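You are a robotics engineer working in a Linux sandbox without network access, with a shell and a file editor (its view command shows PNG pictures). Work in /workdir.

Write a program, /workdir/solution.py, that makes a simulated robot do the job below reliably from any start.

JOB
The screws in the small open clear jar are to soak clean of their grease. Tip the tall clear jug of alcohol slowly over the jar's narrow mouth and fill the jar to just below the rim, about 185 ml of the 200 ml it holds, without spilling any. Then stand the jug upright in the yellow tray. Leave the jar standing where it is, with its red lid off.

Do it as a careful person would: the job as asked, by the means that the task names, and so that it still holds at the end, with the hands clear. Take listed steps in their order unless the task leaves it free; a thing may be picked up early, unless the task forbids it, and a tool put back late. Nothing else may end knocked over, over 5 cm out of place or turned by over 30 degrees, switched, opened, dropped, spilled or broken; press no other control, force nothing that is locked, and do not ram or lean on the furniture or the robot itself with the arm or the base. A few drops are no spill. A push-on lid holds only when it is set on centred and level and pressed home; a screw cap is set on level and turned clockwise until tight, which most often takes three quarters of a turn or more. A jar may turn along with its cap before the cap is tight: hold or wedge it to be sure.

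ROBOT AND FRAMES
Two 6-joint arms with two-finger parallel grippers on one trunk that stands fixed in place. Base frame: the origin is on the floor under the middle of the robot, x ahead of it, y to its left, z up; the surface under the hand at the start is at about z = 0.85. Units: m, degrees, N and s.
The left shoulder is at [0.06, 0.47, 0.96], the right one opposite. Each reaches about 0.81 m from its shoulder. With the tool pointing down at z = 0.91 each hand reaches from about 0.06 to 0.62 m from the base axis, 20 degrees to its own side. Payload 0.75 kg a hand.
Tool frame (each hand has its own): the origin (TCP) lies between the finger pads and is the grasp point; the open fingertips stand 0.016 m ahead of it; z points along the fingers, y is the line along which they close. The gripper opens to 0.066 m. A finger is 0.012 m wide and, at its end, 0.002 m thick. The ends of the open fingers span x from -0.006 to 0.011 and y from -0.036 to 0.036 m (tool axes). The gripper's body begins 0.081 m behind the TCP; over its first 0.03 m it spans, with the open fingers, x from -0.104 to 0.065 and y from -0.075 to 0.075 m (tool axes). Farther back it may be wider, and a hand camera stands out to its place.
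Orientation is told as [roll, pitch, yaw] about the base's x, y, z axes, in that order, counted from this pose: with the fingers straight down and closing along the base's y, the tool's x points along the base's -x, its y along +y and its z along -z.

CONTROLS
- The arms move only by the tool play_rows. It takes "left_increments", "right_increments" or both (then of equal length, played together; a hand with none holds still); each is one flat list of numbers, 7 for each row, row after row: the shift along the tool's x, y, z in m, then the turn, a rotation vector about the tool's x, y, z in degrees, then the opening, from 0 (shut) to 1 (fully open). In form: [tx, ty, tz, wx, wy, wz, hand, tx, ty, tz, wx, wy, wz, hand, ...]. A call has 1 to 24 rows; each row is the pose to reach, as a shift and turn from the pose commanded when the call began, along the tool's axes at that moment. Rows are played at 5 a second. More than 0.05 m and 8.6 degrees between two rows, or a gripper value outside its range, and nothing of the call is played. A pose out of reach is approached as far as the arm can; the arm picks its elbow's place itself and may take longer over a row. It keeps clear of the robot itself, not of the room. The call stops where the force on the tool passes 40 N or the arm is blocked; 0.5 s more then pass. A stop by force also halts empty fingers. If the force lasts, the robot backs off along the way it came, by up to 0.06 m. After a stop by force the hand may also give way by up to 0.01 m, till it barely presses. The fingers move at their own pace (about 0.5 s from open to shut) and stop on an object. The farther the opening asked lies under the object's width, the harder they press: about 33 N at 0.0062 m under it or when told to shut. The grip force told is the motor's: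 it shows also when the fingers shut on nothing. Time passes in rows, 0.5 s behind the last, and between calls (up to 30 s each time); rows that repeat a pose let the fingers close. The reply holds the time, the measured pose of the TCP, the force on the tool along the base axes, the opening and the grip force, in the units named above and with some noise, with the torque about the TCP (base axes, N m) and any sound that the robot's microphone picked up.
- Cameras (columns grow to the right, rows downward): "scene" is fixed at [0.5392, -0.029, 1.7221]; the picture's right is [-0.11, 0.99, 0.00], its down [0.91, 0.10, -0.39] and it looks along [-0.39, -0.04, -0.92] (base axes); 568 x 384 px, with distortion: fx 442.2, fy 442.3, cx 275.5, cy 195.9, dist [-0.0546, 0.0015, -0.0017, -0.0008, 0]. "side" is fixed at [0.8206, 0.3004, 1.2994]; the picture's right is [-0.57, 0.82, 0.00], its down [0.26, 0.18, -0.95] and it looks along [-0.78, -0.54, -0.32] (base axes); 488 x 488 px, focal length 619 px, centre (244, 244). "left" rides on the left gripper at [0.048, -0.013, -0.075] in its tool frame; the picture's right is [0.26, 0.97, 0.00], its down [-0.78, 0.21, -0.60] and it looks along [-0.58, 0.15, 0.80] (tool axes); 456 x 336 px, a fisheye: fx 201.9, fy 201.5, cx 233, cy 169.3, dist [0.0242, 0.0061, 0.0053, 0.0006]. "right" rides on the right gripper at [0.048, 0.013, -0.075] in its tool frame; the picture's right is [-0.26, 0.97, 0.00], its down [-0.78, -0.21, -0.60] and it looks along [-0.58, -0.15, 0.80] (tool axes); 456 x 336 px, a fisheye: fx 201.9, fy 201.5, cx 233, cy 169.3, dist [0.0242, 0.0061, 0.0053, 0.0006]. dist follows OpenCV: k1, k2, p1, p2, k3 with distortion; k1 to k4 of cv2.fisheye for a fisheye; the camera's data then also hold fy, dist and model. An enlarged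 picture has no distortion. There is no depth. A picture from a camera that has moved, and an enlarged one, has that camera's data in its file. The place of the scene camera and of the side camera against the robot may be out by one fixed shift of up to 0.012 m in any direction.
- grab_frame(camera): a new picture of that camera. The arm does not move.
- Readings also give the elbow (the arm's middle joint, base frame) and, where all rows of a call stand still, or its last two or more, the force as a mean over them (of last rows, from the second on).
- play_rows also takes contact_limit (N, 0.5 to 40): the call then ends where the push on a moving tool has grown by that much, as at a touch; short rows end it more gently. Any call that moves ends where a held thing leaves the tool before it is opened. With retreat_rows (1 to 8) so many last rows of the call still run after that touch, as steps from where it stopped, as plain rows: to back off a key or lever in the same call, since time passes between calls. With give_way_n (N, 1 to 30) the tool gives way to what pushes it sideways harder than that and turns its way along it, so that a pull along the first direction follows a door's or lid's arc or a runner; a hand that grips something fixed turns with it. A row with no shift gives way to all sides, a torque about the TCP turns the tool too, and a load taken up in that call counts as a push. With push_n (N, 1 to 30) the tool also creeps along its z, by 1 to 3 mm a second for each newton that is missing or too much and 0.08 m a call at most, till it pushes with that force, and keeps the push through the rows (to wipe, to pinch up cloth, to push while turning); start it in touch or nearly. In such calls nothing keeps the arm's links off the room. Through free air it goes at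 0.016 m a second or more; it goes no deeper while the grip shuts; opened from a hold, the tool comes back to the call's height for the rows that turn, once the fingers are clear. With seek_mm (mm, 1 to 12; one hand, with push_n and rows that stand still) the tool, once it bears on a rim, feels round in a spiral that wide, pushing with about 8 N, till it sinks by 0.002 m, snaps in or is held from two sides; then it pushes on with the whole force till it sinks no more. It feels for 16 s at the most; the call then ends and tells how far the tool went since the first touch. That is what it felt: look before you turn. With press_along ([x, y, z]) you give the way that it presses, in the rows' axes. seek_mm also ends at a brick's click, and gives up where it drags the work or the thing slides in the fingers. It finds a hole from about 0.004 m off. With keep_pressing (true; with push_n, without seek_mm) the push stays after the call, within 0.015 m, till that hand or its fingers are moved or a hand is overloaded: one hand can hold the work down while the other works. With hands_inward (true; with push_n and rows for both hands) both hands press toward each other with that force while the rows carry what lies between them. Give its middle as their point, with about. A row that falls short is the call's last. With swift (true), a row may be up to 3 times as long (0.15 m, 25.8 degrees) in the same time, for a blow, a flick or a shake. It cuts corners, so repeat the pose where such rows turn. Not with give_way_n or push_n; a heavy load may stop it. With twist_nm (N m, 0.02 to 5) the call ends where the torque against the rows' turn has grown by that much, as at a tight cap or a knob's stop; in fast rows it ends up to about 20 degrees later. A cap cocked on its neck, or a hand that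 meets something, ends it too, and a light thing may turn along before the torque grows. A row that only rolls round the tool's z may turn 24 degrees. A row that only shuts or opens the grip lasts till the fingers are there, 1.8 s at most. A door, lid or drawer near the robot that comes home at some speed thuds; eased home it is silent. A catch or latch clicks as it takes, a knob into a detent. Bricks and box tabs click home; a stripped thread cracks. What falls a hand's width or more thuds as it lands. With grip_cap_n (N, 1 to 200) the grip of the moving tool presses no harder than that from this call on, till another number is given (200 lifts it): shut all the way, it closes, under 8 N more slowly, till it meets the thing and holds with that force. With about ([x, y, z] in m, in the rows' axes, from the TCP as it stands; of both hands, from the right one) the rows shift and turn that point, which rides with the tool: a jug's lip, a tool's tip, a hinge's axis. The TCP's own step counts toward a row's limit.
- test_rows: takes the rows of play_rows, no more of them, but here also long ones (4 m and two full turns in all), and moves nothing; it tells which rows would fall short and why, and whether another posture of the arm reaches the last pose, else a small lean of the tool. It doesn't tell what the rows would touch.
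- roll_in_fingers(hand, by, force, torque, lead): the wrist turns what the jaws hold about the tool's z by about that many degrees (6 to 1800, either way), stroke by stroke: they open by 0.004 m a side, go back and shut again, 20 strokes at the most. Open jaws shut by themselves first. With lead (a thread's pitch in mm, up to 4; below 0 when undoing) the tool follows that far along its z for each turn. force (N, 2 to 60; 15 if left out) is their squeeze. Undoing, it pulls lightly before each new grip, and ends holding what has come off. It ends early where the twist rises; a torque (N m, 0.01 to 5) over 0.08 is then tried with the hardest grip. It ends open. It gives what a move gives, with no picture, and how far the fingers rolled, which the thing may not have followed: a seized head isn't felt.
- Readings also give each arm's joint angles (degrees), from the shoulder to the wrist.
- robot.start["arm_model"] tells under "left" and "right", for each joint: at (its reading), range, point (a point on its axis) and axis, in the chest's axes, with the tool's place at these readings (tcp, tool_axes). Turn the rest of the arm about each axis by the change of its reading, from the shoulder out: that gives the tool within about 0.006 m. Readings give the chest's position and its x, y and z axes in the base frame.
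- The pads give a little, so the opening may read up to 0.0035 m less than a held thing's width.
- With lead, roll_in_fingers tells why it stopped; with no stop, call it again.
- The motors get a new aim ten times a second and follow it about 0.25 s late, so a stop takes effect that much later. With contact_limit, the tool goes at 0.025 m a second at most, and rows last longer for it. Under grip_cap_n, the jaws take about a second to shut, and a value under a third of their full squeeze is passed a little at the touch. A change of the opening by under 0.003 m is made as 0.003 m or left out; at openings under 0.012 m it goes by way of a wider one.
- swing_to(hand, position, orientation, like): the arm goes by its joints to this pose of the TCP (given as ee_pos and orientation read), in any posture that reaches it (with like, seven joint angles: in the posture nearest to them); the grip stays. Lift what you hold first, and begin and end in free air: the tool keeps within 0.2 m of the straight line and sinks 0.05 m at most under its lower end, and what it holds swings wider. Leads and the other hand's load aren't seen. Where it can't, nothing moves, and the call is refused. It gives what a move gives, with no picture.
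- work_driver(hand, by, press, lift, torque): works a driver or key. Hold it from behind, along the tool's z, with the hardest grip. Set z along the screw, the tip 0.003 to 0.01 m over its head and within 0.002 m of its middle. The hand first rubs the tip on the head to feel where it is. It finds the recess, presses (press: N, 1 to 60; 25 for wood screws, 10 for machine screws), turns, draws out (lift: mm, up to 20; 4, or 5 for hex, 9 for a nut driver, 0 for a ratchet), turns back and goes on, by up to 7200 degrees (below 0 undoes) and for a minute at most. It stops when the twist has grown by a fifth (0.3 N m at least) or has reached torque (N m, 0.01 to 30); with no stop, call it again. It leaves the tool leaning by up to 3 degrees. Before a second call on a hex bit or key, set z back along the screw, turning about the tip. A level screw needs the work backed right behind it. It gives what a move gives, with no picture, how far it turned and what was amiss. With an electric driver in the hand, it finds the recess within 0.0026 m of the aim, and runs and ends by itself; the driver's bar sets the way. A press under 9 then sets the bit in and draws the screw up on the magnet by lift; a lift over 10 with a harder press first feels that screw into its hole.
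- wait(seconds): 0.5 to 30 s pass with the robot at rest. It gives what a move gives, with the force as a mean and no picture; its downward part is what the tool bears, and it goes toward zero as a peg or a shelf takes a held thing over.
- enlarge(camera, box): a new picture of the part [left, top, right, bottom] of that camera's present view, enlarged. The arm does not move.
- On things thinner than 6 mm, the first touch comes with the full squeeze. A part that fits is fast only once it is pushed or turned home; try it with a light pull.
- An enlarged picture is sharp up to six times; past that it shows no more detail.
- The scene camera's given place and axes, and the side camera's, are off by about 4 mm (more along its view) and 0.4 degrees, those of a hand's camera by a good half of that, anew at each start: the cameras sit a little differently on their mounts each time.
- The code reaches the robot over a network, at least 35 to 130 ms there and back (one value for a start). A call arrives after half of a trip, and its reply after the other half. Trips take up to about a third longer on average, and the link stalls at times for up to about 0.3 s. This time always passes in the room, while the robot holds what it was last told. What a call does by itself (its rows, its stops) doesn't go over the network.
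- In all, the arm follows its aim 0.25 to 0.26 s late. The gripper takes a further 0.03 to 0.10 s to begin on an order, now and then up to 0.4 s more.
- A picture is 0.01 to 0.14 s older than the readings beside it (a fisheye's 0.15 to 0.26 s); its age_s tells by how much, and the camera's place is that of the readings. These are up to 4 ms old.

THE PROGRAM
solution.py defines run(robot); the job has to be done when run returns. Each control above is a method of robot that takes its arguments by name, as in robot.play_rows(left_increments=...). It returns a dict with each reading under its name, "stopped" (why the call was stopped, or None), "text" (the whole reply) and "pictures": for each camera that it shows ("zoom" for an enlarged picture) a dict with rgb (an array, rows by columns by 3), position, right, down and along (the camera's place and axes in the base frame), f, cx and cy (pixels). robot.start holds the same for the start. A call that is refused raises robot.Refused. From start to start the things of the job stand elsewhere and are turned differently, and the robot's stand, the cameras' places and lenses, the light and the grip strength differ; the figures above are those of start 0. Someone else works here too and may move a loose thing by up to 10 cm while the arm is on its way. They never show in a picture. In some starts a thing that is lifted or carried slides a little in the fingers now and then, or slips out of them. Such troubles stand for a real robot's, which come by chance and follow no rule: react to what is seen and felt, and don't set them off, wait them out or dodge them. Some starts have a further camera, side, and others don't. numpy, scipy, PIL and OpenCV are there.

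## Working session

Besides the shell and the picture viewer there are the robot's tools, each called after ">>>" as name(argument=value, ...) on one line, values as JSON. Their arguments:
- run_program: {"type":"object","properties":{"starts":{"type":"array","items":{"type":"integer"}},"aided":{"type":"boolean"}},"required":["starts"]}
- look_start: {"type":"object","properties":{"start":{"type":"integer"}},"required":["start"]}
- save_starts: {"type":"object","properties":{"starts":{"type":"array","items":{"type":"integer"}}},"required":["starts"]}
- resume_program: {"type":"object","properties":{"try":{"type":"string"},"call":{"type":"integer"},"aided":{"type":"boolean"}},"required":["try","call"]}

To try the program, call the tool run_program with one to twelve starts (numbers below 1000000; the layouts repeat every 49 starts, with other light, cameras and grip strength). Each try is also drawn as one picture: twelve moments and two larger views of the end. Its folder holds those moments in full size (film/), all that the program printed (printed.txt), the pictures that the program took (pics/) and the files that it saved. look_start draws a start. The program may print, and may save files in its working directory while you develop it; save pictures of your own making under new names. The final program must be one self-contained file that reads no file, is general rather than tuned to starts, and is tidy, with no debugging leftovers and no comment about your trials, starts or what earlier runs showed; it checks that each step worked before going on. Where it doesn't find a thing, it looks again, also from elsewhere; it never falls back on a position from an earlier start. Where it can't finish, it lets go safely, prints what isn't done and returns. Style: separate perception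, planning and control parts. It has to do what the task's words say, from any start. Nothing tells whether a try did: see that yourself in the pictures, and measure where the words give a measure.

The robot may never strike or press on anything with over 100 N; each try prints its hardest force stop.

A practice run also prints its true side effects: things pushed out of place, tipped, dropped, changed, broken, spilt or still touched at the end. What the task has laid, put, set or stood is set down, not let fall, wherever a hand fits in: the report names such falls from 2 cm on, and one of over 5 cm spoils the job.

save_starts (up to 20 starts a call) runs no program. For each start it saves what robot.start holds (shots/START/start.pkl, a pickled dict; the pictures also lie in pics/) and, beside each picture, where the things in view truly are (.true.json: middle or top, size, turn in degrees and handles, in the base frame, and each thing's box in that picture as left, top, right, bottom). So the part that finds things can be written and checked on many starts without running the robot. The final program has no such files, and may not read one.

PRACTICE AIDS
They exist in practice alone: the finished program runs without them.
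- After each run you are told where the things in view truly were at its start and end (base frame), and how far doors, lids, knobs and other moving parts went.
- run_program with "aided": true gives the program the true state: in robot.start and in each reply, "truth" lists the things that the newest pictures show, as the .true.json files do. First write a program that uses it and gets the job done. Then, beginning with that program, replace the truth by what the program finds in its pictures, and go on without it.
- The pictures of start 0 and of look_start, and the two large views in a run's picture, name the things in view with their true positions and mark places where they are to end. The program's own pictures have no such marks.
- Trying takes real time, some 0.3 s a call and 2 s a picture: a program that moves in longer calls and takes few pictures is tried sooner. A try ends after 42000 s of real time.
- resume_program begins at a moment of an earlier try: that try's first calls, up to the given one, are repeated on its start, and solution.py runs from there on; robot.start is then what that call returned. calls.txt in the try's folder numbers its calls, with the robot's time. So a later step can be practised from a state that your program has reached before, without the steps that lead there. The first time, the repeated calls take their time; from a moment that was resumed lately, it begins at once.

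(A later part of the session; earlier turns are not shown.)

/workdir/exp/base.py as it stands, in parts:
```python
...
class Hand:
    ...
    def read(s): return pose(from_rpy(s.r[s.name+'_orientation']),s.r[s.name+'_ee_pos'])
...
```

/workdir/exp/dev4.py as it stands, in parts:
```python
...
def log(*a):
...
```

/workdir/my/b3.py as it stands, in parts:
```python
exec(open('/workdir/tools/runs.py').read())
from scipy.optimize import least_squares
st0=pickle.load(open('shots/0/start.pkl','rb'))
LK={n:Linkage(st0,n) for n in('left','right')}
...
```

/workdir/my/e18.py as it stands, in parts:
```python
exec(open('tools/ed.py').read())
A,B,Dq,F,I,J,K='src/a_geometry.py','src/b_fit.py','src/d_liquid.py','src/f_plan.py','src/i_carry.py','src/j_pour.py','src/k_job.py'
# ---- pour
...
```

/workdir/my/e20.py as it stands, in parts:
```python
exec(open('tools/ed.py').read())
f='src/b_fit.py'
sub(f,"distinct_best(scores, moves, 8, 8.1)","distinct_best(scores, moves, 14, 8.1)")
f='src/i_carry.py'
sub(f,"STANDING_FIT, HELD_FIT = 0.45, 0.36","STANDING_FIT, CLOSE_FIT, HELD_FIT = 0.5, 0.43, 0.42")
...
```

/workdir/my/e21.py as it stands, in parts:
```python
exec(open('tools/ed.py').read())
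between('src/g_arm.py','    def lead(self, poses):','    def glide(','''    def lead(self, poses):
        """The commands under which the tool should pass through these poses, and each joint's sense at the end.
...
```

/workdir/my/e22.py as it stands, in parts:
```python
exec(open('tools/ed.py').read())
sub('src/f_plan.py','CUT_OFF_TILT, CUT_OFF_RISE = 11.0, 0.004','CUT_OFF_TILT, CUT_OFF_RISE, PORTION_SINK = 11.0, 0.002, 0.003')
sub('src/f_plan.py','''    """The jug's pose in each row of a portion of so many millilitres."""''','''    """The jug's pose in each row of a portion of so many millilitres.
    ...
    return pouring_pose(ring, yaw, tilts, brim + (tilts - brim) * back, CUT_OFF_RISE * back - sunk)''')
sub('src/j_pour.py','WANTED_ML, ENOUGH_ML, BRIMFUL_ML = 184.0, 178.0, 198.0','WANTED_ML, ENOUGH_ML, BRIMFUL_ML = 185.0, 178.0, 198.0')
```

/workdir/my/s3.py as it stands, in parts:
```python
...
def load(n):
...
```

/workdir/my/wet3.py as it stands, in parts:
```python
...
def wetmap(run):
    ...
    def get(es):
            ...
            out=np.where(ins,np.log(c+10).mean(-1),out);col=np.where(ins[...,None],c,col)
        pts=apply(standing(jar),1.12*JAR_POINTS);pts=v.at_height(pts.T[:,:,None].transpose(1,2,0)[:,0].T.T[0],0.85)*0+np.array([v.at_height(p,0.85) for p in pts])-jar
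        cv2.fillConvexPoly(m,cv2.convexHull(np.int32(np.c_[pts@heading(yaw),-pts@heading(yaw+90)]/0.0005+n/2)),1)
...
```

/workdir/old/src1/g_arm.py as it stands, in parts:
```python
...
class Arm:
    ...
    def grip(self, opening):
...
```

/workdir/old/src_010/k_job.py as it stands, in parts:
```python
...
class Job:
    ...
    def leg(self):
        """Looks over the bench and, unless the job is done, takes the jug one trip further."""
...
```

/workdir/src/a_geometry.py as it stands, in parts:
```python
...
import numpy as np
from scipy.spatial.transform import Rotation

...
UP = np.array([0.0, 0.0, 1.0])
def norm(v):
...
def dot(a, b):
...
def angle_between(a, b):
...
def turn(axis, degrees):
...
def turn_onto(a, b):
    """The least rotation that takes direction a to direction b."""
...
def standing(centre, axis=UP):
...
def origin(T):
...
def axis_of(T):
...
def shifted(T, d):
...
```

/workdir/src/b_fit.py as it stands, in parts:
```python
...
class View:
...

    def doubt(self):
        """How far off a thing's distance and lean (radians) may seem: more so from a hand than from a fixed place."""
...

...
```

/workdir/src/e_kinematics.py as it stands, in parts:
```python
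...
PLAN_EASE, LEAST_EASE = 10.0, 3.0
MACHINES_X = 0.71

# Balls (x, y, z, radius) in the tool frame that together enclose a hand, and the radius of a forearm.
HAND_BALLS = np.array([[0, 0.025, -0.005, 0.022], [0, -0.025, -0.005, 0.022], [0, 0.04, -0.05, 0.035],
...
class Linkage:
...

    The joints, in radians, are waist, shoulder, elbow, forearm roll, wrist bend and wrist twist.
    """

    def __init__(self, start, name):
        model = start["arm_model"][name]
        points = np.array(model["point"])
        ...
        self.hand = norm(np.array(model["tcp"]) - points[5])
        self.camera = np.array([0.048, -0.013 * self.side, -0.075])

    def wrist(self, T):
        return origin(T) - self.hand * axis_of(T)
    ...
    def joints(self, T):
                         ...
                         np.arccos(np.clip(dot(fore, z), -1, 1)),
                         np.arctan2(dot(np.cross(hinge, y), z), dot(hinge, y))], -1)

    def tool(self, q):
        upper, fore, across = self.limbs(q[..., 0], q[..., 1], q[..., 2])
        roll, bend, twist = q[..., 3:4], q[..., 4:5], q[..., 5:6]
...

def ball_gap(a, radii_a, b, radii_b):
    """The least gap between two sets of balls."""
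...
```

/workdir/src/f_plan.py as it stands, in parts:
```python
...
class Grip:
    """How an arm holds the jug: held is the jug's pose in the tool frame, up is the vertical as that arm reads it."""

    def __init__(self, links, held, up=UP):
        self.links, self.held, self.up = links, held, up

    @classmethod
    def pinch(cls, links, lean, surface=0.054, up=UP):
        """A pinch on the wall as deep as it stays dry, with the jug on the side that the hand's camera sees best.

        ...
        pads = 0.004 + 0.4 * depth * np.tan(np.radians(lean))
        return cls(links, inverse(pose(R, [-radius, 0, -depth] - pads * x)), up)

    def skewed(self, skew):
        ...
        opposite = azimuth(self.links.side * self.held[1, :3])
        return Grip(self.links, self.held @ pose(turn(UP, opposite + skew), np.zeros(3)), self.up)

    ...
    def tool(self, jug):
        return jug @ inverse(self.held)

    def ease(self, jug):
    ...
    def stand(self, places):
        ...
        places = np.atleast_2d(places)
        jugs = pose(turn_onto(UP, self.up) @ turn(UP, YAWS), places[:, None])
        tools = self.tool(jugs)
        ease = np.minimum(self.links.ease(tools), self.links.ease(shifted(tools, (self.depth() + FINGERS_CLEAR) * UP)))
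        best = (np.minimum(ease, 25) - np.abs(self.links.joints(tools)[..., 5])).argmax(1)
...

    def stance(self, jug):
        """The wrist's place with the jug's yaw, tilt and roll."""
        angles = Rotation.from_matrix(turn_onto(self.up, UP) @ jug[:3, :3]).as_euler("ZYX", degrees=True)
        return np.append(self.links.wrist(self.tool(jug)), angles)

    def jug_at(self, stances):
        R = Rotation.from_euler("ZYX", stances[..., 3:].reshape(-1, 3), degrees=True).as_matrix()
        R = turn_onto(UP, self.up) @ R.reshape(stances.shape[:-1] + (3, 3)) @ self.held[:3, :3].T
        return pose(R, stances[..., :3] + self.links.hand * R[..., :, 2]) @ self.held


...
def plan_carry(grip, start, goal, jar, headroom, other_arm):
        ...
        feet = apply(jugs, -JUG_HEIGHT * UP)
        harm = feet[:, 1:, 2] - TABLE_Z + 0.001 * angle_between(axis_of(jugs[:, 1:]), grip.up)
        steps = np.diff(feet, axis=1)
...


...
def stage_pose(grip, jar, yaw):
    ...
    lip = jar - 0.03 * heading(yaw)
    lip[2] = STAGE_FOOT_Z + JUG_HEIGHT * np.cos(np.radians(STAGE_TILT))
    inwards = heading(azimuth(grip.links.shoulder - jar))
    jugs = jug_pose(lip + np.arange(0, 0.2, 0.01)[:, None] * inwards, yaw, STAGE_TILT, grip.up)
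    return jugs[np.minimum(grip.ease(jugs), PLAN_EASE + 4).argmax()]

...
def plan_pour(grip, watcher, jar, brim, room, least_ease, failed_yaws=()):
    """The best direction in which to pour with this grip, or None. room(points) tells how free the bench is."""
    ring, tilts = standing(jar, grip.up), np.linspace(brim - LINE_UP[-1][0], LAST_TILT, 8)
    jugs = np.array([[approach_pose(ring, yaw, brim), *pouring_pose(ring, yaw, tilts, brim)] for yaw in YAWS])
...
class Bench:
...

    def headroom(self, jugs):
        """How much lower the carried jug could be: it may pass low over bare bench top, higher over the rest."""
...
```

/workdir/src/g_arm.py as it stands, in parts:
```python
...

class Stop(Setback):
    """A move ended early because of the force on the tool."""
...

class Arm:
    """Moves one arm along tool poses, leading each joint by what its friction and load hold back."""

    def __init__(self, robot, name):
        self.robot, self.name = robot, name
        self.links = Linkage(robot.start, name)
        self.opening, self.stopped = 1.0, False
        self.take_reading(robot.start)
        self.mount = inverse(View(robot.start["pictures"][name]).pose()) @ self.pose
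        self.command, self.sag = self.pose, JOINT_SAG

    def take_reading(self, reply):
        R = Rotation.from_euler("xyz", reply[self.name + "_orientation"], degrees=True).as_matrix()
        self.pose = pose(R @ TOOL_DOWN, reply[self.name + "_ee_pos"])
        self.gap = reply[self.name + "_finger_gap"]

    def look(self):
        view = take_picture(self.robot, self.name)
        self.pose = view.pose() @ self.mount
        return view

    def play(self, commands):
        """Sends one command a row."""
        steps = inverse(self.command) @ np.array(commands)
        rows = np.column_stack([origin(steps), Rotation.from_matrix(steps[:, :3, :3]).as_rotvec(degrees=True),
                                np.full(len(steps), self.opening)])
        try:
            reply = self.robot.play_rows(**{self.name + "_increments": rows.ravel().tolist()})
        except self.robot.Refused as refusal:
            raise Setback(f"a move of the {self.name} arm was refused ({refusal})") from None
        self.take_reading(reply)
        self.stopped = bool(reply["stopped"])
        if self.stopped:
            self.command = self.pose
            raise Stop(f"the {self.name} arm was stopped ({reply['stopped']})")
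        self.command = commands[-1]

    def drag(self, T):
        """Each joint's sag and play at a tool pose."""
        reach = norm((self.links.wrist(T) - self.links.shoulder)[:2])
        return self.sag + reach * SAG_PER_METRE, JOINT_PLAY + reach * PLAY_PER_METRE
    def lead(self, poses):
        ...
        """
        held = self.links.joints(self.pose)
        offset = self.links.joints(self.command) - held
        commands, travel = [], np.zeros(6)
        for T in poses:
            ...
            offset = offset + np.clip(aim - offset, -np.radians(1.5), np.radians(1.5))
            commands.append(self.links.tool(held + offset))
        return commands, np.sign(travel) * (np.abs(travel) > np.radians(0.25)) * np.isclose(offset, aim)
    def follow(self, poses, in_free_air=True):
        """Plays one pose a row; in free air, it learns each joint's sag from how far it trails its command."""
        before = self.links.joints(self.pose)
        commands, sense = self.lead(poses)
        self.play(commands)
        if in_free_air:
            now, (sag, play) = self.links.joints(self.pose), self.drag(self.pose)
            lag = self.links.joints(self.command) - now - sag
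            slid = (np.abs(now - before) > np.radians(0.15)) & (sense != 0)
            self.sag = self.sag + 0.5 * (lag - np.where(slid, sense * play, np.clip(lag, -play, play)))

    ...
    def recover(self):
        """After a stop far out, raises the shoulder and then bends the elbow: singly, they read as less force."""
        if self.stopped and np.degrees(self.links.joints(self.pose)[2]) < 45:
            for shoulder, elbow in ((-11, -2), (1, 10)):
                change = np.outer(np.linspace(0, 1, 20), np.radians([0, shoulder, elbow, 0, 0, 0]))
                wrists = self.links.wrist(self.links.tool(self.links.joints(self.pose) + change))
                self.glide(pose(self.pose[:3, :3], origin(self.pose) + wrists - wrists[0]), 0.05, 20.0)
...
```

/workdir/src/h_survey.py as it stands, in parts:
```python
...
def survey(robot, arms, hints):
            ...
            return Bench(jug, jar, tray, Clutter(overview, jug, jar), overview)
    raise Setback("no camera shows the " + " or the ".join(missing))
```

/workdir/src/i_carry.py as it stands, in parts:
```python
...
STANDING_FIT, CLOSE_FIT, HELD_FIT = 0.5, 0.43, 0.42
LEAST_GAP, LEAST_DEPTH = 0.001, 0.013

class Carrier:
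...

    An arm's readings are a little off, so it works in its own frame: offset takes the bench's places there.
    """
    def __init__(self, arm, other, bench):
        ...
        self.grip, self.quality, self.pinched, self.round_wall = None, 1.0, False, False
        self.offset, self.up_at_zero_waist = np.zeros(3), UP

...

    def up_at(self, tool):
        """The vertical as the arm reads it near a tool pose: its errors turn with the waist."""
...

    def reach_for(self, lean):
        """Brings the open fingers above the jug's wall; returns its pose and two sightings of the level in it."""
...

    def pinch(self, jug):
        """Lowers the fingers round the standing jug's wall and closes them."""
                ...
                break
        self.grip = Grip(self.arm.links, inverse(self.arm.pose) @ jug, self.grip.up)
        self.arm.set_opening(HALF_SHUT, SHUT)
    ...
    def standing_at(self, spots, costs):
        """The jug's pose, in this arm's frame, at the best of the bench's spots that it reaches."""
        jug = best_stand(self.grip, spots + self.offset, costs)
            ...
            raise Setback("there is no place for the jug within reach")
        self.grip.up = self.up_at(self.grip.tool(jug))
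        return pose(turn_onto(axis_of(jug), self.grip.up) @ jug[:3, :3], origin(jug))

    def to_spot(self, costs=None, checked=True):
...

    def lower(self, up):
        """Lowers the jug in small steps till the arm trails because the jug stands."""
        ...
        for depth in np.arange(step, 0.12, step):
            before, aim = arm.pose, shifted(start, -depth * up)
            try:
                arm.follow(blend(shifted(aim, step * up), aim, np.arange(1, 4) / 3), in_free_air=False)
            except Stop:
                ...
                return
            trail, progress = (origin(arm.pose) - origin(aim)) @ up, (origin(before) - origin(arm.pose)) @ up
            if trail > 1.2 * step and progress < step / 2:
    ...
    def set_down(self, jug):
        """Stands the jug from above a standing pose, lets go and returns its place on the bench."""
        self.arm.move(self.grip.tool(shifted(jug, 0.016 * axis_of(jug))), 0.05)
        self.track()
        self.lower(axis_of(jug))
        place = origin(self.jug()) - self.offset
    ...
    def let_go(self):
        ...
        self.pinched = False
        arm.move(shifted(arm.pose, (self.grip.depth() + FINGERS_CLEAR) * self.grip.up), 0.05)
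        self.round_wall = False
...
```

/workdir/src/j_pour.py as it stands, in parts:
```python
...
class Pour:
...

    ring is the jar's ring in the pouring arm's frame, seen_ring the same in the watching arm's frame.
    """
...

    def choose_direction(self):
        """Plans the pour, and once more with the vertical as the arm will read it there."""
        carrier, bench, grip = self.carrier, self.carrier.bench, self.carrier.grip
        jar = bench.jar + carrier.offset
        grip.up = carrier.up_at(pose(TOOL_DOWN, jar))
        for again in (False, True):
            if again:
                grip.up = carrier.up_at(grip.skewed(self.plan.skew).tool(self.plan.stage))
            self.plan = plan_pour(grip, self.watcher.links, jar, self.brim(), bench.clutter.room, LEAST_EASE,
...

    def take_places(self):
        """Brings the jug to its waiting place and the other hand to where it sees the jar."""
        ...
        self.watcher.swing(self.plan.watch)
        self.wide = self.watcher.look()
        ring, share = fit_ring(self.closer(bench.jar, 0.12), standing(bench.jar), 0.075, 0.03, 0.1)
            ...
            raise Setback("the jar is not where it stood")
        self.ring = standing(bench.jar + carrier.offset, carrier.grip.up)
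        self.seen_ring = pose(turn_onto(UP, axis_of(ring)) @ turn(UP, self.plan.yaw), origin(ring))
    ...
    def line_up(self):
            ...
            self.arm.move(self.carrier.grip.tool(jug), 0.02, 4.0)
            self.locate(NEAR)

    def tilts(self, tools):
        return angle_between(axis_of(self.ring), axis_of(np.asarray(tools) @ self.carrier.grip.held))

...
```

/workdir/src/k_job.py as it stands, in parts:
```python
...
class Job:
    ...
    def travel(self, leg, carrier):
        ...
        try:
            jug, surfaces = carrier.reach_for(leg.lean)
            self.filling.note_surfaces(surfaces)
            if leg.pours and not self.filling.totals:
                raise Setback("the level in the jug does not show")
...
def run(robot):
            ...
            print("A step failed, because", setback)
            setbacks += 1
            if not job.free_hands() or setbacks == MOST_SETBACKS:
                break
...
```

```bash
cd /workdir; python - <<'E'
exec(open('tools/ed.py').read())
f='src/a_geometry.py'
sub(f,'from scipy.spatial.transform import Rotation','from scipy.optimize import least_squares\nfrom scipy.spatial.transform import Rotation')
f='src/b_fit.py'
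sub(f,'''    def doubt(self):''','''    def move(self, change):
        self.position, self.axes = apply(change, self.position), self.axes @ change[:3, :3].T

    def doubt(self):''')
f='src/e_kinematics.py'
sub(f,'''    The joints, in radians, are waist, shoulder, elbow, forearm roll, wrist bend and wrist twist.
    """

    def __init__(self, start, name):
''','''    The joints, in radians and as their motors read them, are waist, shoulder, elbow, forearm roll, wrist bend and
    wrist twist. errors tells how much farther each of them truly stands.
    """

    def __init__(self, start, name):
''')
sub(f,'''        self.camera = np.array([0.048, -0.013 * self.side, -0.075])
''','''        self.camera = np.array([0.048, -0.013 * self.side, -0.075])
        self.errors = np.zeros(6)
''')
sub(f,'''                         np.arctan2(dot(np.cross(hinge, y), z), dot(hinge, y))], -1)

    def tool(self, q):
''','''                         np.arctan2(dot(np.cross(hinge, y), z), dot(hinge, y))], -1) - self.errors

    def tool(self, q):
        q = q + self.errors
''')
sub(f,'''def ball_gap(a''','''def joint_errors(links, sightings, place):
    """The likeliest errors of an arm's joints, from how far the standing jug seems to lean and to be out of place.

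    Each sighting is the joints' readings with the jug's pose in the tool frame. The place, too, is a little off.
    """
    joints, jugs = map(np.array, zip(*sightings))
    doubts = np.append(JOINT_DOUBTS, [PLACE_DOUBT] * 2)

    def misfits(x):
        errors, shift = np.split(x * doubts, [6])
        seen = links.tool(joints + errors - links.errors) @ jugs
        return np.concatenate([x, ((origin(seen) - place - np.append(shift, 0)) / [0.0012, 0.0012, 0.002]).ravel(),
                               axis_of(seen)[:, :2].ravel() / np.radians(1.1)])
    return least_squares(misfits, np.zeros(8)).x[:6] * JOINT_DOUBTS


def ball_gap(a''')
sub(f,'''MACHINES_X = 0.71
''','''MACHINES_X = 0.71
JOINT_DOUBTS, PLACE_DOUBT = np.radians([1.0, 0.3, 0.4, 3.2, 2.0, 2.2]), 0.008
''')
f='src/f_plan.py'
sub(f,'''held is the jug's pose in the tool frame, up is the vertical as that arm reads it."""

    def __init__(self, links, held, up=UP):
        self.links, self.held, self.up = links, held, up
''','''held is the jug's pose in the tool frame."""

    def __init__(self, links, held):
        self.links, self.held = links, held
''')
sub(f,'surface=0.054, up=UP)','surface=0.054)')
sub(f,'- pads * x)), up)','- pads * x)))')
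sub(f,'np.zeros(3)), self.up)','np.zeros(3)))')
sub(f,'turn_onto(UP, self.up) @ turn(UP, YAWS)','turn(UP, YAWS)')
sub(f,'turn_onto(self.up, UP) @ jug[:3, :3]','jug[:3, :3]')
sub(f,'turn_onto(UP, self.up) @ R.reshape','R.reshape')
sub(f,'axis_of(jugs[:, 1:]), grip.up)','axis_of(jugs[:, 1:]), UP)')
sub(f,'STAGE_TILT, grip.up)','STAGE_TILT)')
sub(f,'standing(jar, grip.up)','standing(jar)')
f='src/g_arm.py'
between(f,'class Arm:','    def drag(self','''class Arm:
    """Moves one arm along tool poses, leading each joint by what its friction and load hold back.

    The robot reads and takes poses as if its joints had no errors: nominal models it so, links as it truly is.
    """

    def __init__(self, robot, name):
        self.robot, self.name = robot, name
        self.nominal, self.links = Linkage(robot.start, name), Linkage(robot.start, name)
        self.opening, self.stopped = 1.0, False
        self.take_reading(robot.start)
        self.mount = inverse(View(robot.start["pictures"][name]).pose()) @ self.pose
        self.command, self.sag = self.joints, JOINT_SAG

    @property
    def pose(self):
        return self.links.tool(self.joints)

    def take_reading(self, reply):
        R = Rotation.from_euler("xyz", reply[self.name + "_orientation"], degrees=True).as_matrix()
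        self.joints = self.nominal.joints(pose(R @ TOOL_DOWN, reply[self.name + "_ee_pos"]))
        self.gap = reply[self.name + "_finger_gap"]

    def look(self):
        view = take_picture(self.robot, self.name)
        reading = view.pose() @ self.mount
        self.joints = self.nominal.joints(reading)
        view.move(self.pose @ inverse(reading))
        return view

    def play(self, commands):
        """Sends one set of joint angles a row."""
        steps = inverse(self.nominal.tool(self.command)) @ self.nominal.tool(np.array(commands))
        rows = np.column_stack([origin(steps), Rotation.from_matrix(steps[:, :3, :3]).as_rotvec(degrees=True),
                                np.full(len(steps), self.opening)])
        try:
            reply = self.robot.play_rows(**{self.name + "_increments": rows.ravel().tolist()})
        except self.robot.Refused as refusal:
            raise Setback(f"a move of the {self.name} arm was refused ({refusal})") from None
        self.take_reading(reply)
        self.stopped = bool(reply["stopped"])
        self.command = self.joints if self.stopped else commands[-1]
        if self.stopped:
            raise Stop(f"the {self.name} arm was stopped ({reply['stopped']})")

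''')
sub(f,'''        held = self.links.joints(self.pose)
        offset = self.links.joints(self.command) - held
''','''        held, offset = self.joints, self.command - self.joints
''')
sub(f,'commands.append(self.links.tool(held + offset))','commands.append(held + offset)')
sub(f,'''        before = self.links.joints(self.pose)
''','''        before = self.joints
''')
sub(f,'''            now, (sag, play) = self.links.joints(self.pose), self.drag(self.pose)
            lag = self.links.joints(self.command) - now - sag
            slid = (np.abs(now - before) > np.radians(0.15)) & (sense != 0)
''','''            sag, play = self.drag(self.pose)
            lag = self.command - self.joints - sag
            slid = (np.abs(self.joints - before) > np.radians(0.15)) & (sense != 0)
''')
sub(f,'np.degrees(self.links.joints(self.pose)[2]) < 45','np.degrees(self.joints[2]) < 45')
sub(f,'self.links.tool(self.links.joints(self.pose) + change)','self.links.tool(self.joints + change)')
sub(f,'''class Stop(Setback):''','''class Missing(Setback):
    """A thing does not show from any viewpoint."""


class Stop(Setback):''')
f='src/h_survey.py'
sub(f,'raise Setback("no camera','raise Missing("no camera')
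f='src/k_job.py'
sub(f,'''            setbacks += 1
            if not job.free_hands() or setbacks == MOST_SETBACKS:''','''            setbacks += MOST_SETBACKS / 2 if isinstance(setback, Missing) else 1
            if not job.free_hands() or setbacks >= MOST_SETBACKS:''')
f='src/i_carry.py'
sub(f,"An arm's readings are a little off, so it works in its own frame: offset takes the bench's places there.","The fixed cameras' places are a little off: offset takes what they show to where this arm finds it.")
sub(f,"self.offset, self.up_at_zero_waist = np.zeros(3), UP","self.offset, self.sightings, self.surfaces = np.zeros(3), [], []")
between(f,'    def up_at(self','    def headroom','')
between(f,'    def reach_for(self','    def pinch(self','''    def study_standing(self, expected, reach, lean):
        """Sights the standing jug, notes the level in it, calibrates the arm by it and returns its pose."""
        arm = self.arm
        view, jug = self.sight_standing(expected, reach, lean)
        self.surfaces.append(jug_surface(view, jug))
        self.sightings.append((arm.joints, inverse(arm.pose) @ jug))
        errors = joint_errors(arm.nominal, self.sightings, self.bench.jug)
        jug = arm.nominal.tool(arm.joints + errors) @ self.sightings[-1][1]
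        if norm(origin(jug) - self.bench.jug) > MOST_OFFSET:
            raise Setback("the jug is not where it stood")
        arm.links.errors, self.offset = errors, origin(jug) - self.bench.jug
        return jug

    def reach_for(self, lean):
        """Brings the open fingers above the jug's wall and returns the jug's pose."""
        arm, links = self.arm, self.arm.links
        self.grip = Grip.pinch(links, lean)
        jug = self.grip.stand(self.bench.jug)[0][0]
        arm.opening = OPEN
        arm.swing(self.grip.viewing(jug))
        jug = self.study_standing(jug, 0.035, 0.1)
        self.grip = reaching_pinch(links, lean, self.surfaces[0][0], jug)
        if self.grip is None:
            raise Setback("the jug is out of reach")
        arm.move(shifted(self.grip.tool(jug), (self.grip.depth() + FINGERS_CLEAR) * UP))
        return self.study_standing(jug, 0.012, 0.05)

''')
sub(f,'inverse(self.arm.pose) @ jug, self.grip.up)','inverse(self.arm.pose) @ jug)')
sub(f,'''        self.grip.up = self.up_at(self.grip.tool(jug))
        return pose(turn_onto(axis_of(jug), self.grip.up) @ jug[:3, :3], origin(jug))
''','''        return jug
''')
sub(f,"The jug's pose, in this arm's frame, at the best","The jug's pose at the best")
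sub(f,'def lower(self, up):','def lower(self):')
sub(f,'shifted(start, -depth * up)','shifted(start, -depth * UP)')
sub(f,'shifted(aim, step * up)','shifted(aim, step * UP)')
sub(f,"trail, progress = (origin(arm.pose) - origin(aim)) @ up, (origin(before) - origin(arm.pose)) @ up","trail, progress = (origin(arm.pose) - origin(aim))[2], (origin(before) - origin(arm.pose))[2]")
sub(f,'shifted(jug, 0.016 * axis_of(jug))','shifted(jug, 0.016 * UP)')
sub(f,'self.lower(axis_of(jug))','self.lower()')
sub(f,'FINGERS_CLEAR) * self.grip.up)','FINGERS_CLEAR) * UP)')
sub(f,'LEAST_GAP, LEAST_DEPTH = 0.001, 0.013','LEAST_GAP, LEAST_DEPTH, MOST_OFFSET = 0.001, 0.013, 0.028')
f='src/j_pour.py'
between(f,'    def choose_direction','    def take_places','''    def choose_direction(self):
        carrier, bench = self.carrier, self.carrier.bench
        self.plan = plan_pour(carrier.grip, self.watcher.links, bench.jar + carrier.offset, self.brim(),
                              bench.clutter.room, LEAST_EASE, self.failed_yaws)
        if self.plan is None:
            raise Setback("the jar is out of reach")

''')
sub(f,'standing(bench.jar + carrier.offset, carrier.grip.up)','standing(bench.jar + carrier.offset)')
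sub(f,'self.wide = self.watcher.look()','self.wide = take_picture(self.arm.robot, self.watcher.name)')
sub(f,"ring is the jar's ring in the pouring arm's frame, seen_ring the same in the watching arm's frame.","ring is the jar's ring where the pouring arm finds it, seen_ring the same where the watching camera shows it.")
sub(f,'''            self.locate(NEAR)

    def tilts''','''            self.locate(NEAR)
        self.carrier.offset[:2] = (origin(self.ring) - self.carrier.bench.jar)[:2]

    def tilts''')
f='src/k_job.py'
sub(f,'''            jug, surfaces = carrier.reach_for(leg.lean)
            self.filling.note_surfaces(surfaces)
''','''            jug = carrier.reach_for(leg.lean)
            self.filling.note_surfaces(carrier.surfaces)
''')
f='src/e_kinematics.py'
sub(f,'links.tool(joints + errors - links.errors)','nominal.tool(joints + errors)')
sub(f,'def joint_errors(links,','def joint_errors(nominal,')
E
grep -n "waist(" src/*.py | cut -c1-140; grep -n "standing(" src/*.py | grep -v sight_ | grep -v study_ | cut -c1-150
cat > my/c1.py <<'E'
exec(open('/workdir/tools/runs.py').read())
import re
st0=pickle.load(open('shots/0/start.pkl','rb'))
LK={n:Linkage(st0,n) for n in('left','right')}
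for d in sorted(glob.glob('runs/01[79]_start*')):
    E=pickle.load(open(d+'/save.pkl','rb'));log=open(d+'/log.txt').read()
    surveys=[(int(m.group(1)),np.array(m.group(2).split(),float)/1e3) for m in re.finditer(r'#(\d+) survey jug \[([^\]]*)\]',log)]
    S=[]
    for e in E:
        if e['kind']=='play': lp=e
        if e['kind']=='wet': S=[]
        if e['kind']=='surface':
            L=LK[lp['name']];place=[p for n,p in surveys if n<=e['n']][-1]
            S.append((lp['q'],inverse(L.tool(lp['q']))@e['jug']));t=time.time()
            err=joint_errors(L,S,place);jug=L.tool(S[-1][0]+err)@S[-1][1]
            if len(S)==1: first=(jug,err,e['jug'])
            else: print(d[5:],lp['name'],'raw',np.round((origin(e['jug'])-place)*1e3),'off',np.round((origin(jug)-place)*1e3),'err',np.round(np.degrees(err),1),'d1',np.round(np.degrees(err-first[1])[3:5],1),'lean %.1f'%angle_between(axis_of(jug),UP),'pred',np.round((origin(L.tool(S[1][0]+first[1])@S[1][1])-origin(first[0]))*1e3),'was',np.round((origin(e['jug'])-origin(first[2]))*1e3))
E
python my/c1.py
```

```text
src/e_kinematics.py:39:    def waist(self, T):
src/f_plan.py:102:    expected = wrapped(grip.links.waist(grip.tool(goal)) - grip.links.waist(grip.tool(start))) - twists[1] + twists[0]
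src/a_geometry.py:77:def standing(centre, axis=UP):
src/a_geometry.py:171:    ring = facing(standing(np.zeros(3), up), jug)
src/f_plan.py:254:    ring, tilts = standing(jar), np.linspace(brim - LINE_UP[-1][0], LAST_TILT, 8)
src/h_survey.py:9:    fits = [fit_ring(view, standing(place), 0.008, *view.doubt()) for place in jar_candidates(view)]
src/h_survey.py:20:    fits = [fit_jug(view, standing(place), 0.025, *view.doubt()) for place in [*hints, *jug_candidates(view)]]
src/h_survey.py:23:            jug = standing(view.at_height(origin(jug), TABLE_Z + JUG_HEIGHT))
src/j_pour.py:78:        ring, share = fit_ring(self.closer(bench.jar, 0.12), standing(bench.jar), 0.075, 0.03, 0.1)
src/j_pour.py:83:        self.ring = standing(bench.jar + carrier.offset)
017_start17 left raw [  3. -13.   0.] off [-5. -7. -2.] err [ 1.3 -0.2 -0.2 -4.7  2.6 -0.8] d1 [-1.4  0.7] lean 0.7 pred [-2. -3. -3.] was [-7. -4. -5.]
017_start17 left raw [  1. -15.   3.] off [-6. -7. -2.] err [ 1.4 -0.3 -0.2 -4.6  2.8 -0.9] d1 [-1.1  0.7] lean 1.2 pred [-2. -2. -2.] was [-6. -2. -3.]
017_start17 left raw [ -4.   5. -31.] off [ -0.  -9. -13.] err [ 0.6 -1.4 -1.6 -1.8 -1.7 -0. ] d1 [-2.4  0.5] lean 3.9 pred [  2.  -7. -19.] was [  3.  -9. -17.]
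017_start17 left raw [  3. -13.   5.] off [-9. -6. -1.] err [ 1.2  0.   0.1 -4.7  2.3  0.1] d1 [-0.6  0.3] lean 0.7 pred [-1. -2. -3.] was [-3. -2. -4.]
017_start17 left raw [ 9. -8.  3.] off [-8. -5. -2.] err [ 0.9 -0.1 -0.2 -5.1  2.7 -0.2] d1 [-0.5  0.6] lean 0.9 pred [ 0. -2. -2.] was [ 0. -3. -3.]
017_start17 left raw [ 9. -7.  3.] off [-8. -5. -1.] err [ 0.9 -0.2 -0.3 -5.1  2.7 -0.4] d1 [-0.6  0.6] lean 1.1 pred [ 0. -2. -0.] was [ 0. -2. -1.]
017_start22 right raw [-13.   8.  -1.] off [-10.   2.  -1.] err [-0.5  0.  -0.  -0.5  0.7 -3.4] d1 [1.1 0. ] lean 0.6 pred [-2.  5. -1.] was [-2.  4. -2.]
017_start22 left raw [-12.  15.  -0.] off [-1. 13. -0.] err [-0.9  0.2  0.2  4.1 -1.7  0.8] d1 [ 0.5 -0.1] lean 0.6 pred [ 1. -1. -1.] was [ 4. -1.  1.]
017_start22 left raw [-12.  14.  -0.] off [-2. 12. -0.] err [-0.8  0.2  0.1  4.1 -1.7  0.9] d1 [ 0.5 -0.1] lean 0.7 pred [ 1. -1. -1.] was [ 3. -1.  1.]
017_start22 right raw [-9.  4. -1.] off [-7.  2. -1.] err [-0.8  0.   0.   0.8  0.3 -4.1] d1 [1.1 0.3] lean 0.3 pred [-6.  5. -1.] was [-6.  5. -1.]
017_start24 right raw [-10.  -4.   2.] off [-8.  1. -0.] err [-0.8  0.1  0.1  2.4 -1.7  0.8] d1 [ 0.3 -0.3] lean 0.4 pred [ 1.  1. -1.] was [1. 3. 0.]
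017_start26 right raw [-6.  2.  5.] off [-7. -2.  0.] err [-0.3  0.3  0.4  0.1  0.4  0.2] d1 [-0.1  0. ] lean 0.2 pred [ 1. -0. -1.] was [ 1. -0. -2.]
017_start28 right raw [  4. -12.   1.] off [ 0. -6. -0.] err [ 0.5  0.1  0.1  0.9 -0.3 -0.2] d1 [-0.2 -0.1] lean 0.1 pred [ 1.  0. -1.] was [ 1.  1. -1.]
017_start28 left raw [  1. -16.  19.] off [1. 4. 1.] err [-0.4  0.6  0.6  4.9  3.5 -3.5] d1 [ 1.5 -0.5] lean 0.5 pred [ 6.  1. -0.] was [ 7.  6. -4.]
017_start28 left raw [ -1. -25.   1.] off [-7. -6.  2.] err [ 0.7  0.3  0.3  2.9  2.6 -2.5] d1 [ 1.6 -0.2] lean 2.6 pred [-0.  6.  2.] was [-0.  5. -1.]
017_start29 right raw [-12.  -4.  -2.] off [-7. -3. -0.] err [-0.3  0.  -0.  -0.3 -1.2  0.5] d1 [-0.1 -0. ] lean 0.2 pred [ 1.  0. -0.] was [2. 1. 0.]
017_start3 right raw [-0.  5.  2.] off [1. 3. 0.] err [-0.4  0.1  0.1  0.1 -0.6  3. ] d1 [-0.7 -0.3] lean 0.2 pred [ 3. -2.  0.] was [ 4. -1.  1.]
017_start3 left raw [-4.  4.  5.] off [-10.   3.  -1.] err [ 0.9  0.2  0.2 -3.6  0.1  1. ] d1 [-0.6  0.1] lean 0.9 pred [-0. -2. -3.] was [-2. -4. -3.]
017_start3 right raw [-3.  9.  2.] off [ 1.  5. -0.] err [-0.3  0.1  0.1 -0.3 -0.1  2.6] d1 [-0.3 -0.7] lean 0.7 pred [ 3.  1. -1.] was [ 4.  0. -1.]
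017_start33 right raw [-2.  7.  4.] off [ 2. 12.  0.] err [-1.1  0.1  0.2  2.5 -2.2  0.8] d1 [ 0.5 -0.7] lean 0.9 pred [1. 2. 0.] was [2. 2. 2.]
017_start34 right raw [ 11. -23.   3.] off [ 5. -9.  1.] err [ 1.1  0.2  0.3  1.4 -2.4 -0.7] d1 [-0.4 -0.5] lean 0.9 pred [1. 0. 1.] was [-0.  2.  1.]
017_start34 left raw [  5. -20.   9.] off [-0. -7. -0.] err [ 0.6  0.2  0.3 -0.8  3.6  0.9] d1 [-0.9  0.1] lean 0.5 pred [-3. -3. -1.] was [-4.  0. -4.]
017_start34 left raw [  8. -18.   4.] off [-5. -9.  1.] err [ 0.8  0.1  0.3 -0.9  3.5  0.9] d1 [-0.3  0.4] lean 1.0 pred [-1. -1.  0.] was [-1. -2. -3.]
017_start35 right raw [ 6. -6. -3.] off [ 9. -1. -0.] err [ 0.9 -0.  -0.  -1.7 -1.3  0.5] d1 [-0.6 -0.4] lean 0.4 pred [ 3.  0. -0.] was [4. 1. 1.]
017_start35 left raw [ 6. -3.  6.] off [ 1.  1. -1.] err [-0.2  0.2  0.3  0.7  1.2 -1.3] d1 [ 0.6 -0.4] lean 0.2 pred [ 3. -0. -2.] was [ 2.  1. -4.]
017_start35 left raw [11. -2.  1.] off [ 6.  1. -0.] err [-0.2  0.1  0.2  0.6  0.7 -2.3] d1 [ 0.1 -0.1] lean 0.4 pred [ 4.  2. -1.] was [ 4.  2. -2.]
017_start36 right raw [ 5. 14.  6.] off [2. 7. 0.] err [-0.5  0.2  0.2  1.   1.4  0.4] d1 [ 0.2 -0.4] lean 0.3 pred [ 1.  2. -0.] was [-0.  0. -2.]
017_start36 left raw [ 7. 11.  2.] off [ 4.  5. -0.] err [-1.   0.2  0.2  1.2 -0.8  0.8] d1 [ 0.6 -0.6] lean 0.1 pred [ 3. -2. -1.] was [ 4. -2. -0.]
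017_start6 right raw [  8. -12.   0.] off [  9. -16.   0.] err [ 1.9  0.2  0.3 -4.4  0.2  1.1] d1 [-0.9  0. ] lean 1.3 pred [ 3. -2.  0.] was [ 4. -2.  1.]
019_start17 left raw [  2. -13.   1.] off [-5. -7. -1.] err [ 1.3 -0.3 -0.2 -4.7  2.7 -0.9] d1 [-1.1  0.9] lean 0.7 pred [-3. -2. -1.] was [-7. -4.  1.]
019_start17 left raw [10. -5. -0.] off [-13.  -4.  -4.] err [ 1.3 -0.2 -0.3 -6.6  3.4 -0.7] d1 [-0.9  1.3] lean 4.0 pred [ 1.  2. -6.] was [-5. -4. -4.]
019_start24 right raw [-9. -3.  2.] off [-8.  1. -0.] err [-0.8  0.1  0.1  2.3 -1.6  1.1] d1 [ 0.3 -0.3] lean 0.4 pred [ 1.  1. -1.] was [1. 4. 1.]
019_start24 right raw [-10.  -4.   2.] off [-8.  0. -0.] err [-0.8  0.1  0.1  2.3 -1.7  1.1] d1 [ 0.2 -0.3] lean 0.4 pred [ 1.  1. -1.] was [1. 4. 1.]
019_start24 left raw [-8.  2. -0.] off [-3.  2. -1.] err [ 0.3  0.1  0.1  0.7 -1.  -1.1] d1 [ 0.4 -0.4] lean 0.5 pred [ 2. -1. -1.] was [ 3. -1. -1.]
019_start26 right raw [-6.  1.  4.] off [-7. -2. -0.] err [-0.3  0.3  0.3 -0.   0.6 -0.7] d1 [-0.2  0.3] lean 0.1 pred [-1. -1. -2.] was [-1. -1. -2.]
019_start28 right raw [  3. -12.   1.] off [-1. -6. -1.] err [ 0.5  0.1  0.1  1.  -0.4 -0.4] d1 [-0.1 -0.2] lean 0.1 pred [ 1.  1. -2.] was [ 1.  2. -2.]
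019_start28 right raw [  4. -12.   1.] off [-0. -7. -1.] err [ 0.5  0.1  0.1  0.6 -0.5  0.2] d1 [-0.4 -0.2] lean 0.2 pred [ 2. -0. -2.] was [ 1.  1. -2.]
019_start28 left raw [  2. -16.  19.] off [0. 5. 1.] err [-0.4  0.6  0.6  5.   3.5 -4.2] d1 [ 1.1 -0.6] lean 0.5 pred [ 7. -0. -0.] was [ 5.  4. -7.]
019_start29 right raw [-12.  -4.  -1.] off [-7. -4. -0.] err [-0.2  0.1 -0.  -0.5 -1.2  0.6] d1 [-0.3  0. ] lean 0.3 pred [ 1. -1. -1.] was [ 2. -0. -0.]
019_start3 right raw [-0.  5.  1.] off [ 1.  4. -0.] err [-0.4  0.1  0.1 -0.  -0.7  2.8] d1 [-0.8 -0.4] lean 0.3 pred [ 4. -1. -1.] was [ 4. -0. -0.]
019_start3 left raw [-4.  4.  5.] off [-11.   4.  -1.] err [ 1.   0.2  0.2 -3.6  0.2  0.2] d1 [-0.4  0.2] lean 0.8 pred [-0.  0. -3.] was [-3. -2. -2.]
019_start3 right raw [-3.  9.  2.] off [ 1.  6. -0.] err [-0.3  0.1  0.1 -0.2 -0.4  2.7] d1 [-0.1 -0.9] lean 0.5 pred [ 3.  3. -0.] was [ 3.  3. -1.]
019_start34 right raw [ 11. -23.   2.] off [  6. -10.   0.] err [ 1.1  0.3  0.4  0.9 -2.5  0.2] d1 [-1.  -0.6] lean 0.8 pred [ 3. -1. -1.] was [ 2.  2. -1.]
019_start34 left raw [  6. -21.   8.] off [-0. -7. -1.] err [ 0.5  0.2  0.3 -0.3  3.8  0.9] d1 [-0.9  0.2] lean 0.2 pred [-3. -3. -1.] was [-5. -0. -4.]
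019_start34 left raw [  8. -18.   3.] off [-6. -9. -0.] err [ 0.8  0.2  0.4 -1.   3.5  0.7] d1 [0.  0.4] lean 0.5 pred [-1. -0. -2.] was [-5. -1. -3.]
019_start35 right raw [ 6. -7. -3.] off [ 9. -1. -1.] err [ 0.9  0.   0.  -1.8 -1.4  0.5] d1 [-0.7 -0.4] lean 0.4 pred [ 3.  0. -2.] was [ 4. -0. -1.]
019_start35 left raw [ 6. -4.  6.] off [ 2.  0. -0.] err [-0.3  0.2  0.2  0.7  1.1 -1.5] d1 [ 0.3 -0.4] lean 0.3 pred [ 2. -1. -0.] was [ 1.  0. -2.]
019_start35 left raw [ 4. -4.  2.] off [ 3.  0. -0.] err [-0.1  0.2  0.4  0.9  0.2 -1. ] d1 [ 0.5 -0.1] lean 0.3 pred [ 2.  1. -2.] was [ 2.  2. -2.]
019_start36 right raw [ 5. 14.  6.] off [ 2.  8. -0.] err [-0.5  0.2  0.2  1.   1.4  0.4] d1 [ 0.4 -0.4] lean 0.3 pred [ 0.  2. -1.] was [-1.  1. -2.]
019_start36 left raw [ 6. 12.  2.] off [ 2.  7. -0.] err [-0.9  0.2  0.2  1.1 -0.4  0.6] d1 [ 0.3 -0.3] lean 0.4 pred [ 1. -0. -2.] was [ 1.  1. -2.]
019_start36 left raw [5. 9. 2.] off [ 5.  7. -0.] err [-0.7  0.2  0.4  0.6 -0.7 -0.3] d1 [ 0.9 -0.1] lean 0.5 pred [ 2.  2. -2.] was [ 2.  1. -2.]
019_start37 right raw [-11.   5.   5.] off [-9. -0. -1.] err [-0.9  0.3  0.3  0.8  0.3  0.3] d1 [ 0.3 -0. ] lean 0.4 pred [ 0.  1. -2.] was [-1.  1. -2.]
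019_start37 left raw [-13.  10.  -3.] off [-7.  4. -0.] err [ 0.4  0.1  0.  -0.9 -2.2  1.1] d1 [-0.7 -0. ] lean 0.6 pred [-2. -2. -0.] was [ 1. -3.  1.]
019_start37 left raw [-10.   7.   5.] off [-14.   3.  -0.] err [ 0.6  0.3  0.3 -2.3 -0.8  0.3] d1 [ 0.5 -1. ] lean 1.7 pred [ 2.  0. -2.] was [ 0. -3. -1.]
019_start38 right raw [  6. -20.  -4.] off [13. -5.  0.] err [ 1.5  0.1  0.1 -1.8 -3.8 -0.9] d1 [-0.9 -0.9] lean 0.7 pred [4. 1. 0.] was [7. 3. 2.]
019_start38 left raw [  2. -13.   4.] off [ 5. -4. -0.] err [-0.3  0.1  0.1  3.8  1.3 -0.9] d1 [ 0.5 -0.4] lean 0.6 pred [ 3. -1. -0.] was [ 4.  3. -4.]
019_start38 left raw [  0. -18.  -5.] off [ 4. -1. -2.] err [-0.  -0.   0.   4.1  1.4 -0.4] d1 [0.3 0.1] lean 0.4 pred [ 1. -0. -3.] was [ 1.  5. -4.]
019_start6 right raw [  7. -12.  -1.] off [ 10. -16.  -1.] err [ 1.9  0.2  0.3 -4.6 -0.1  0.4] d1 [-1.5  0.1] lean 0.9 pred [ 2. -4. -2.] was [ 5. -7. -1.]
```

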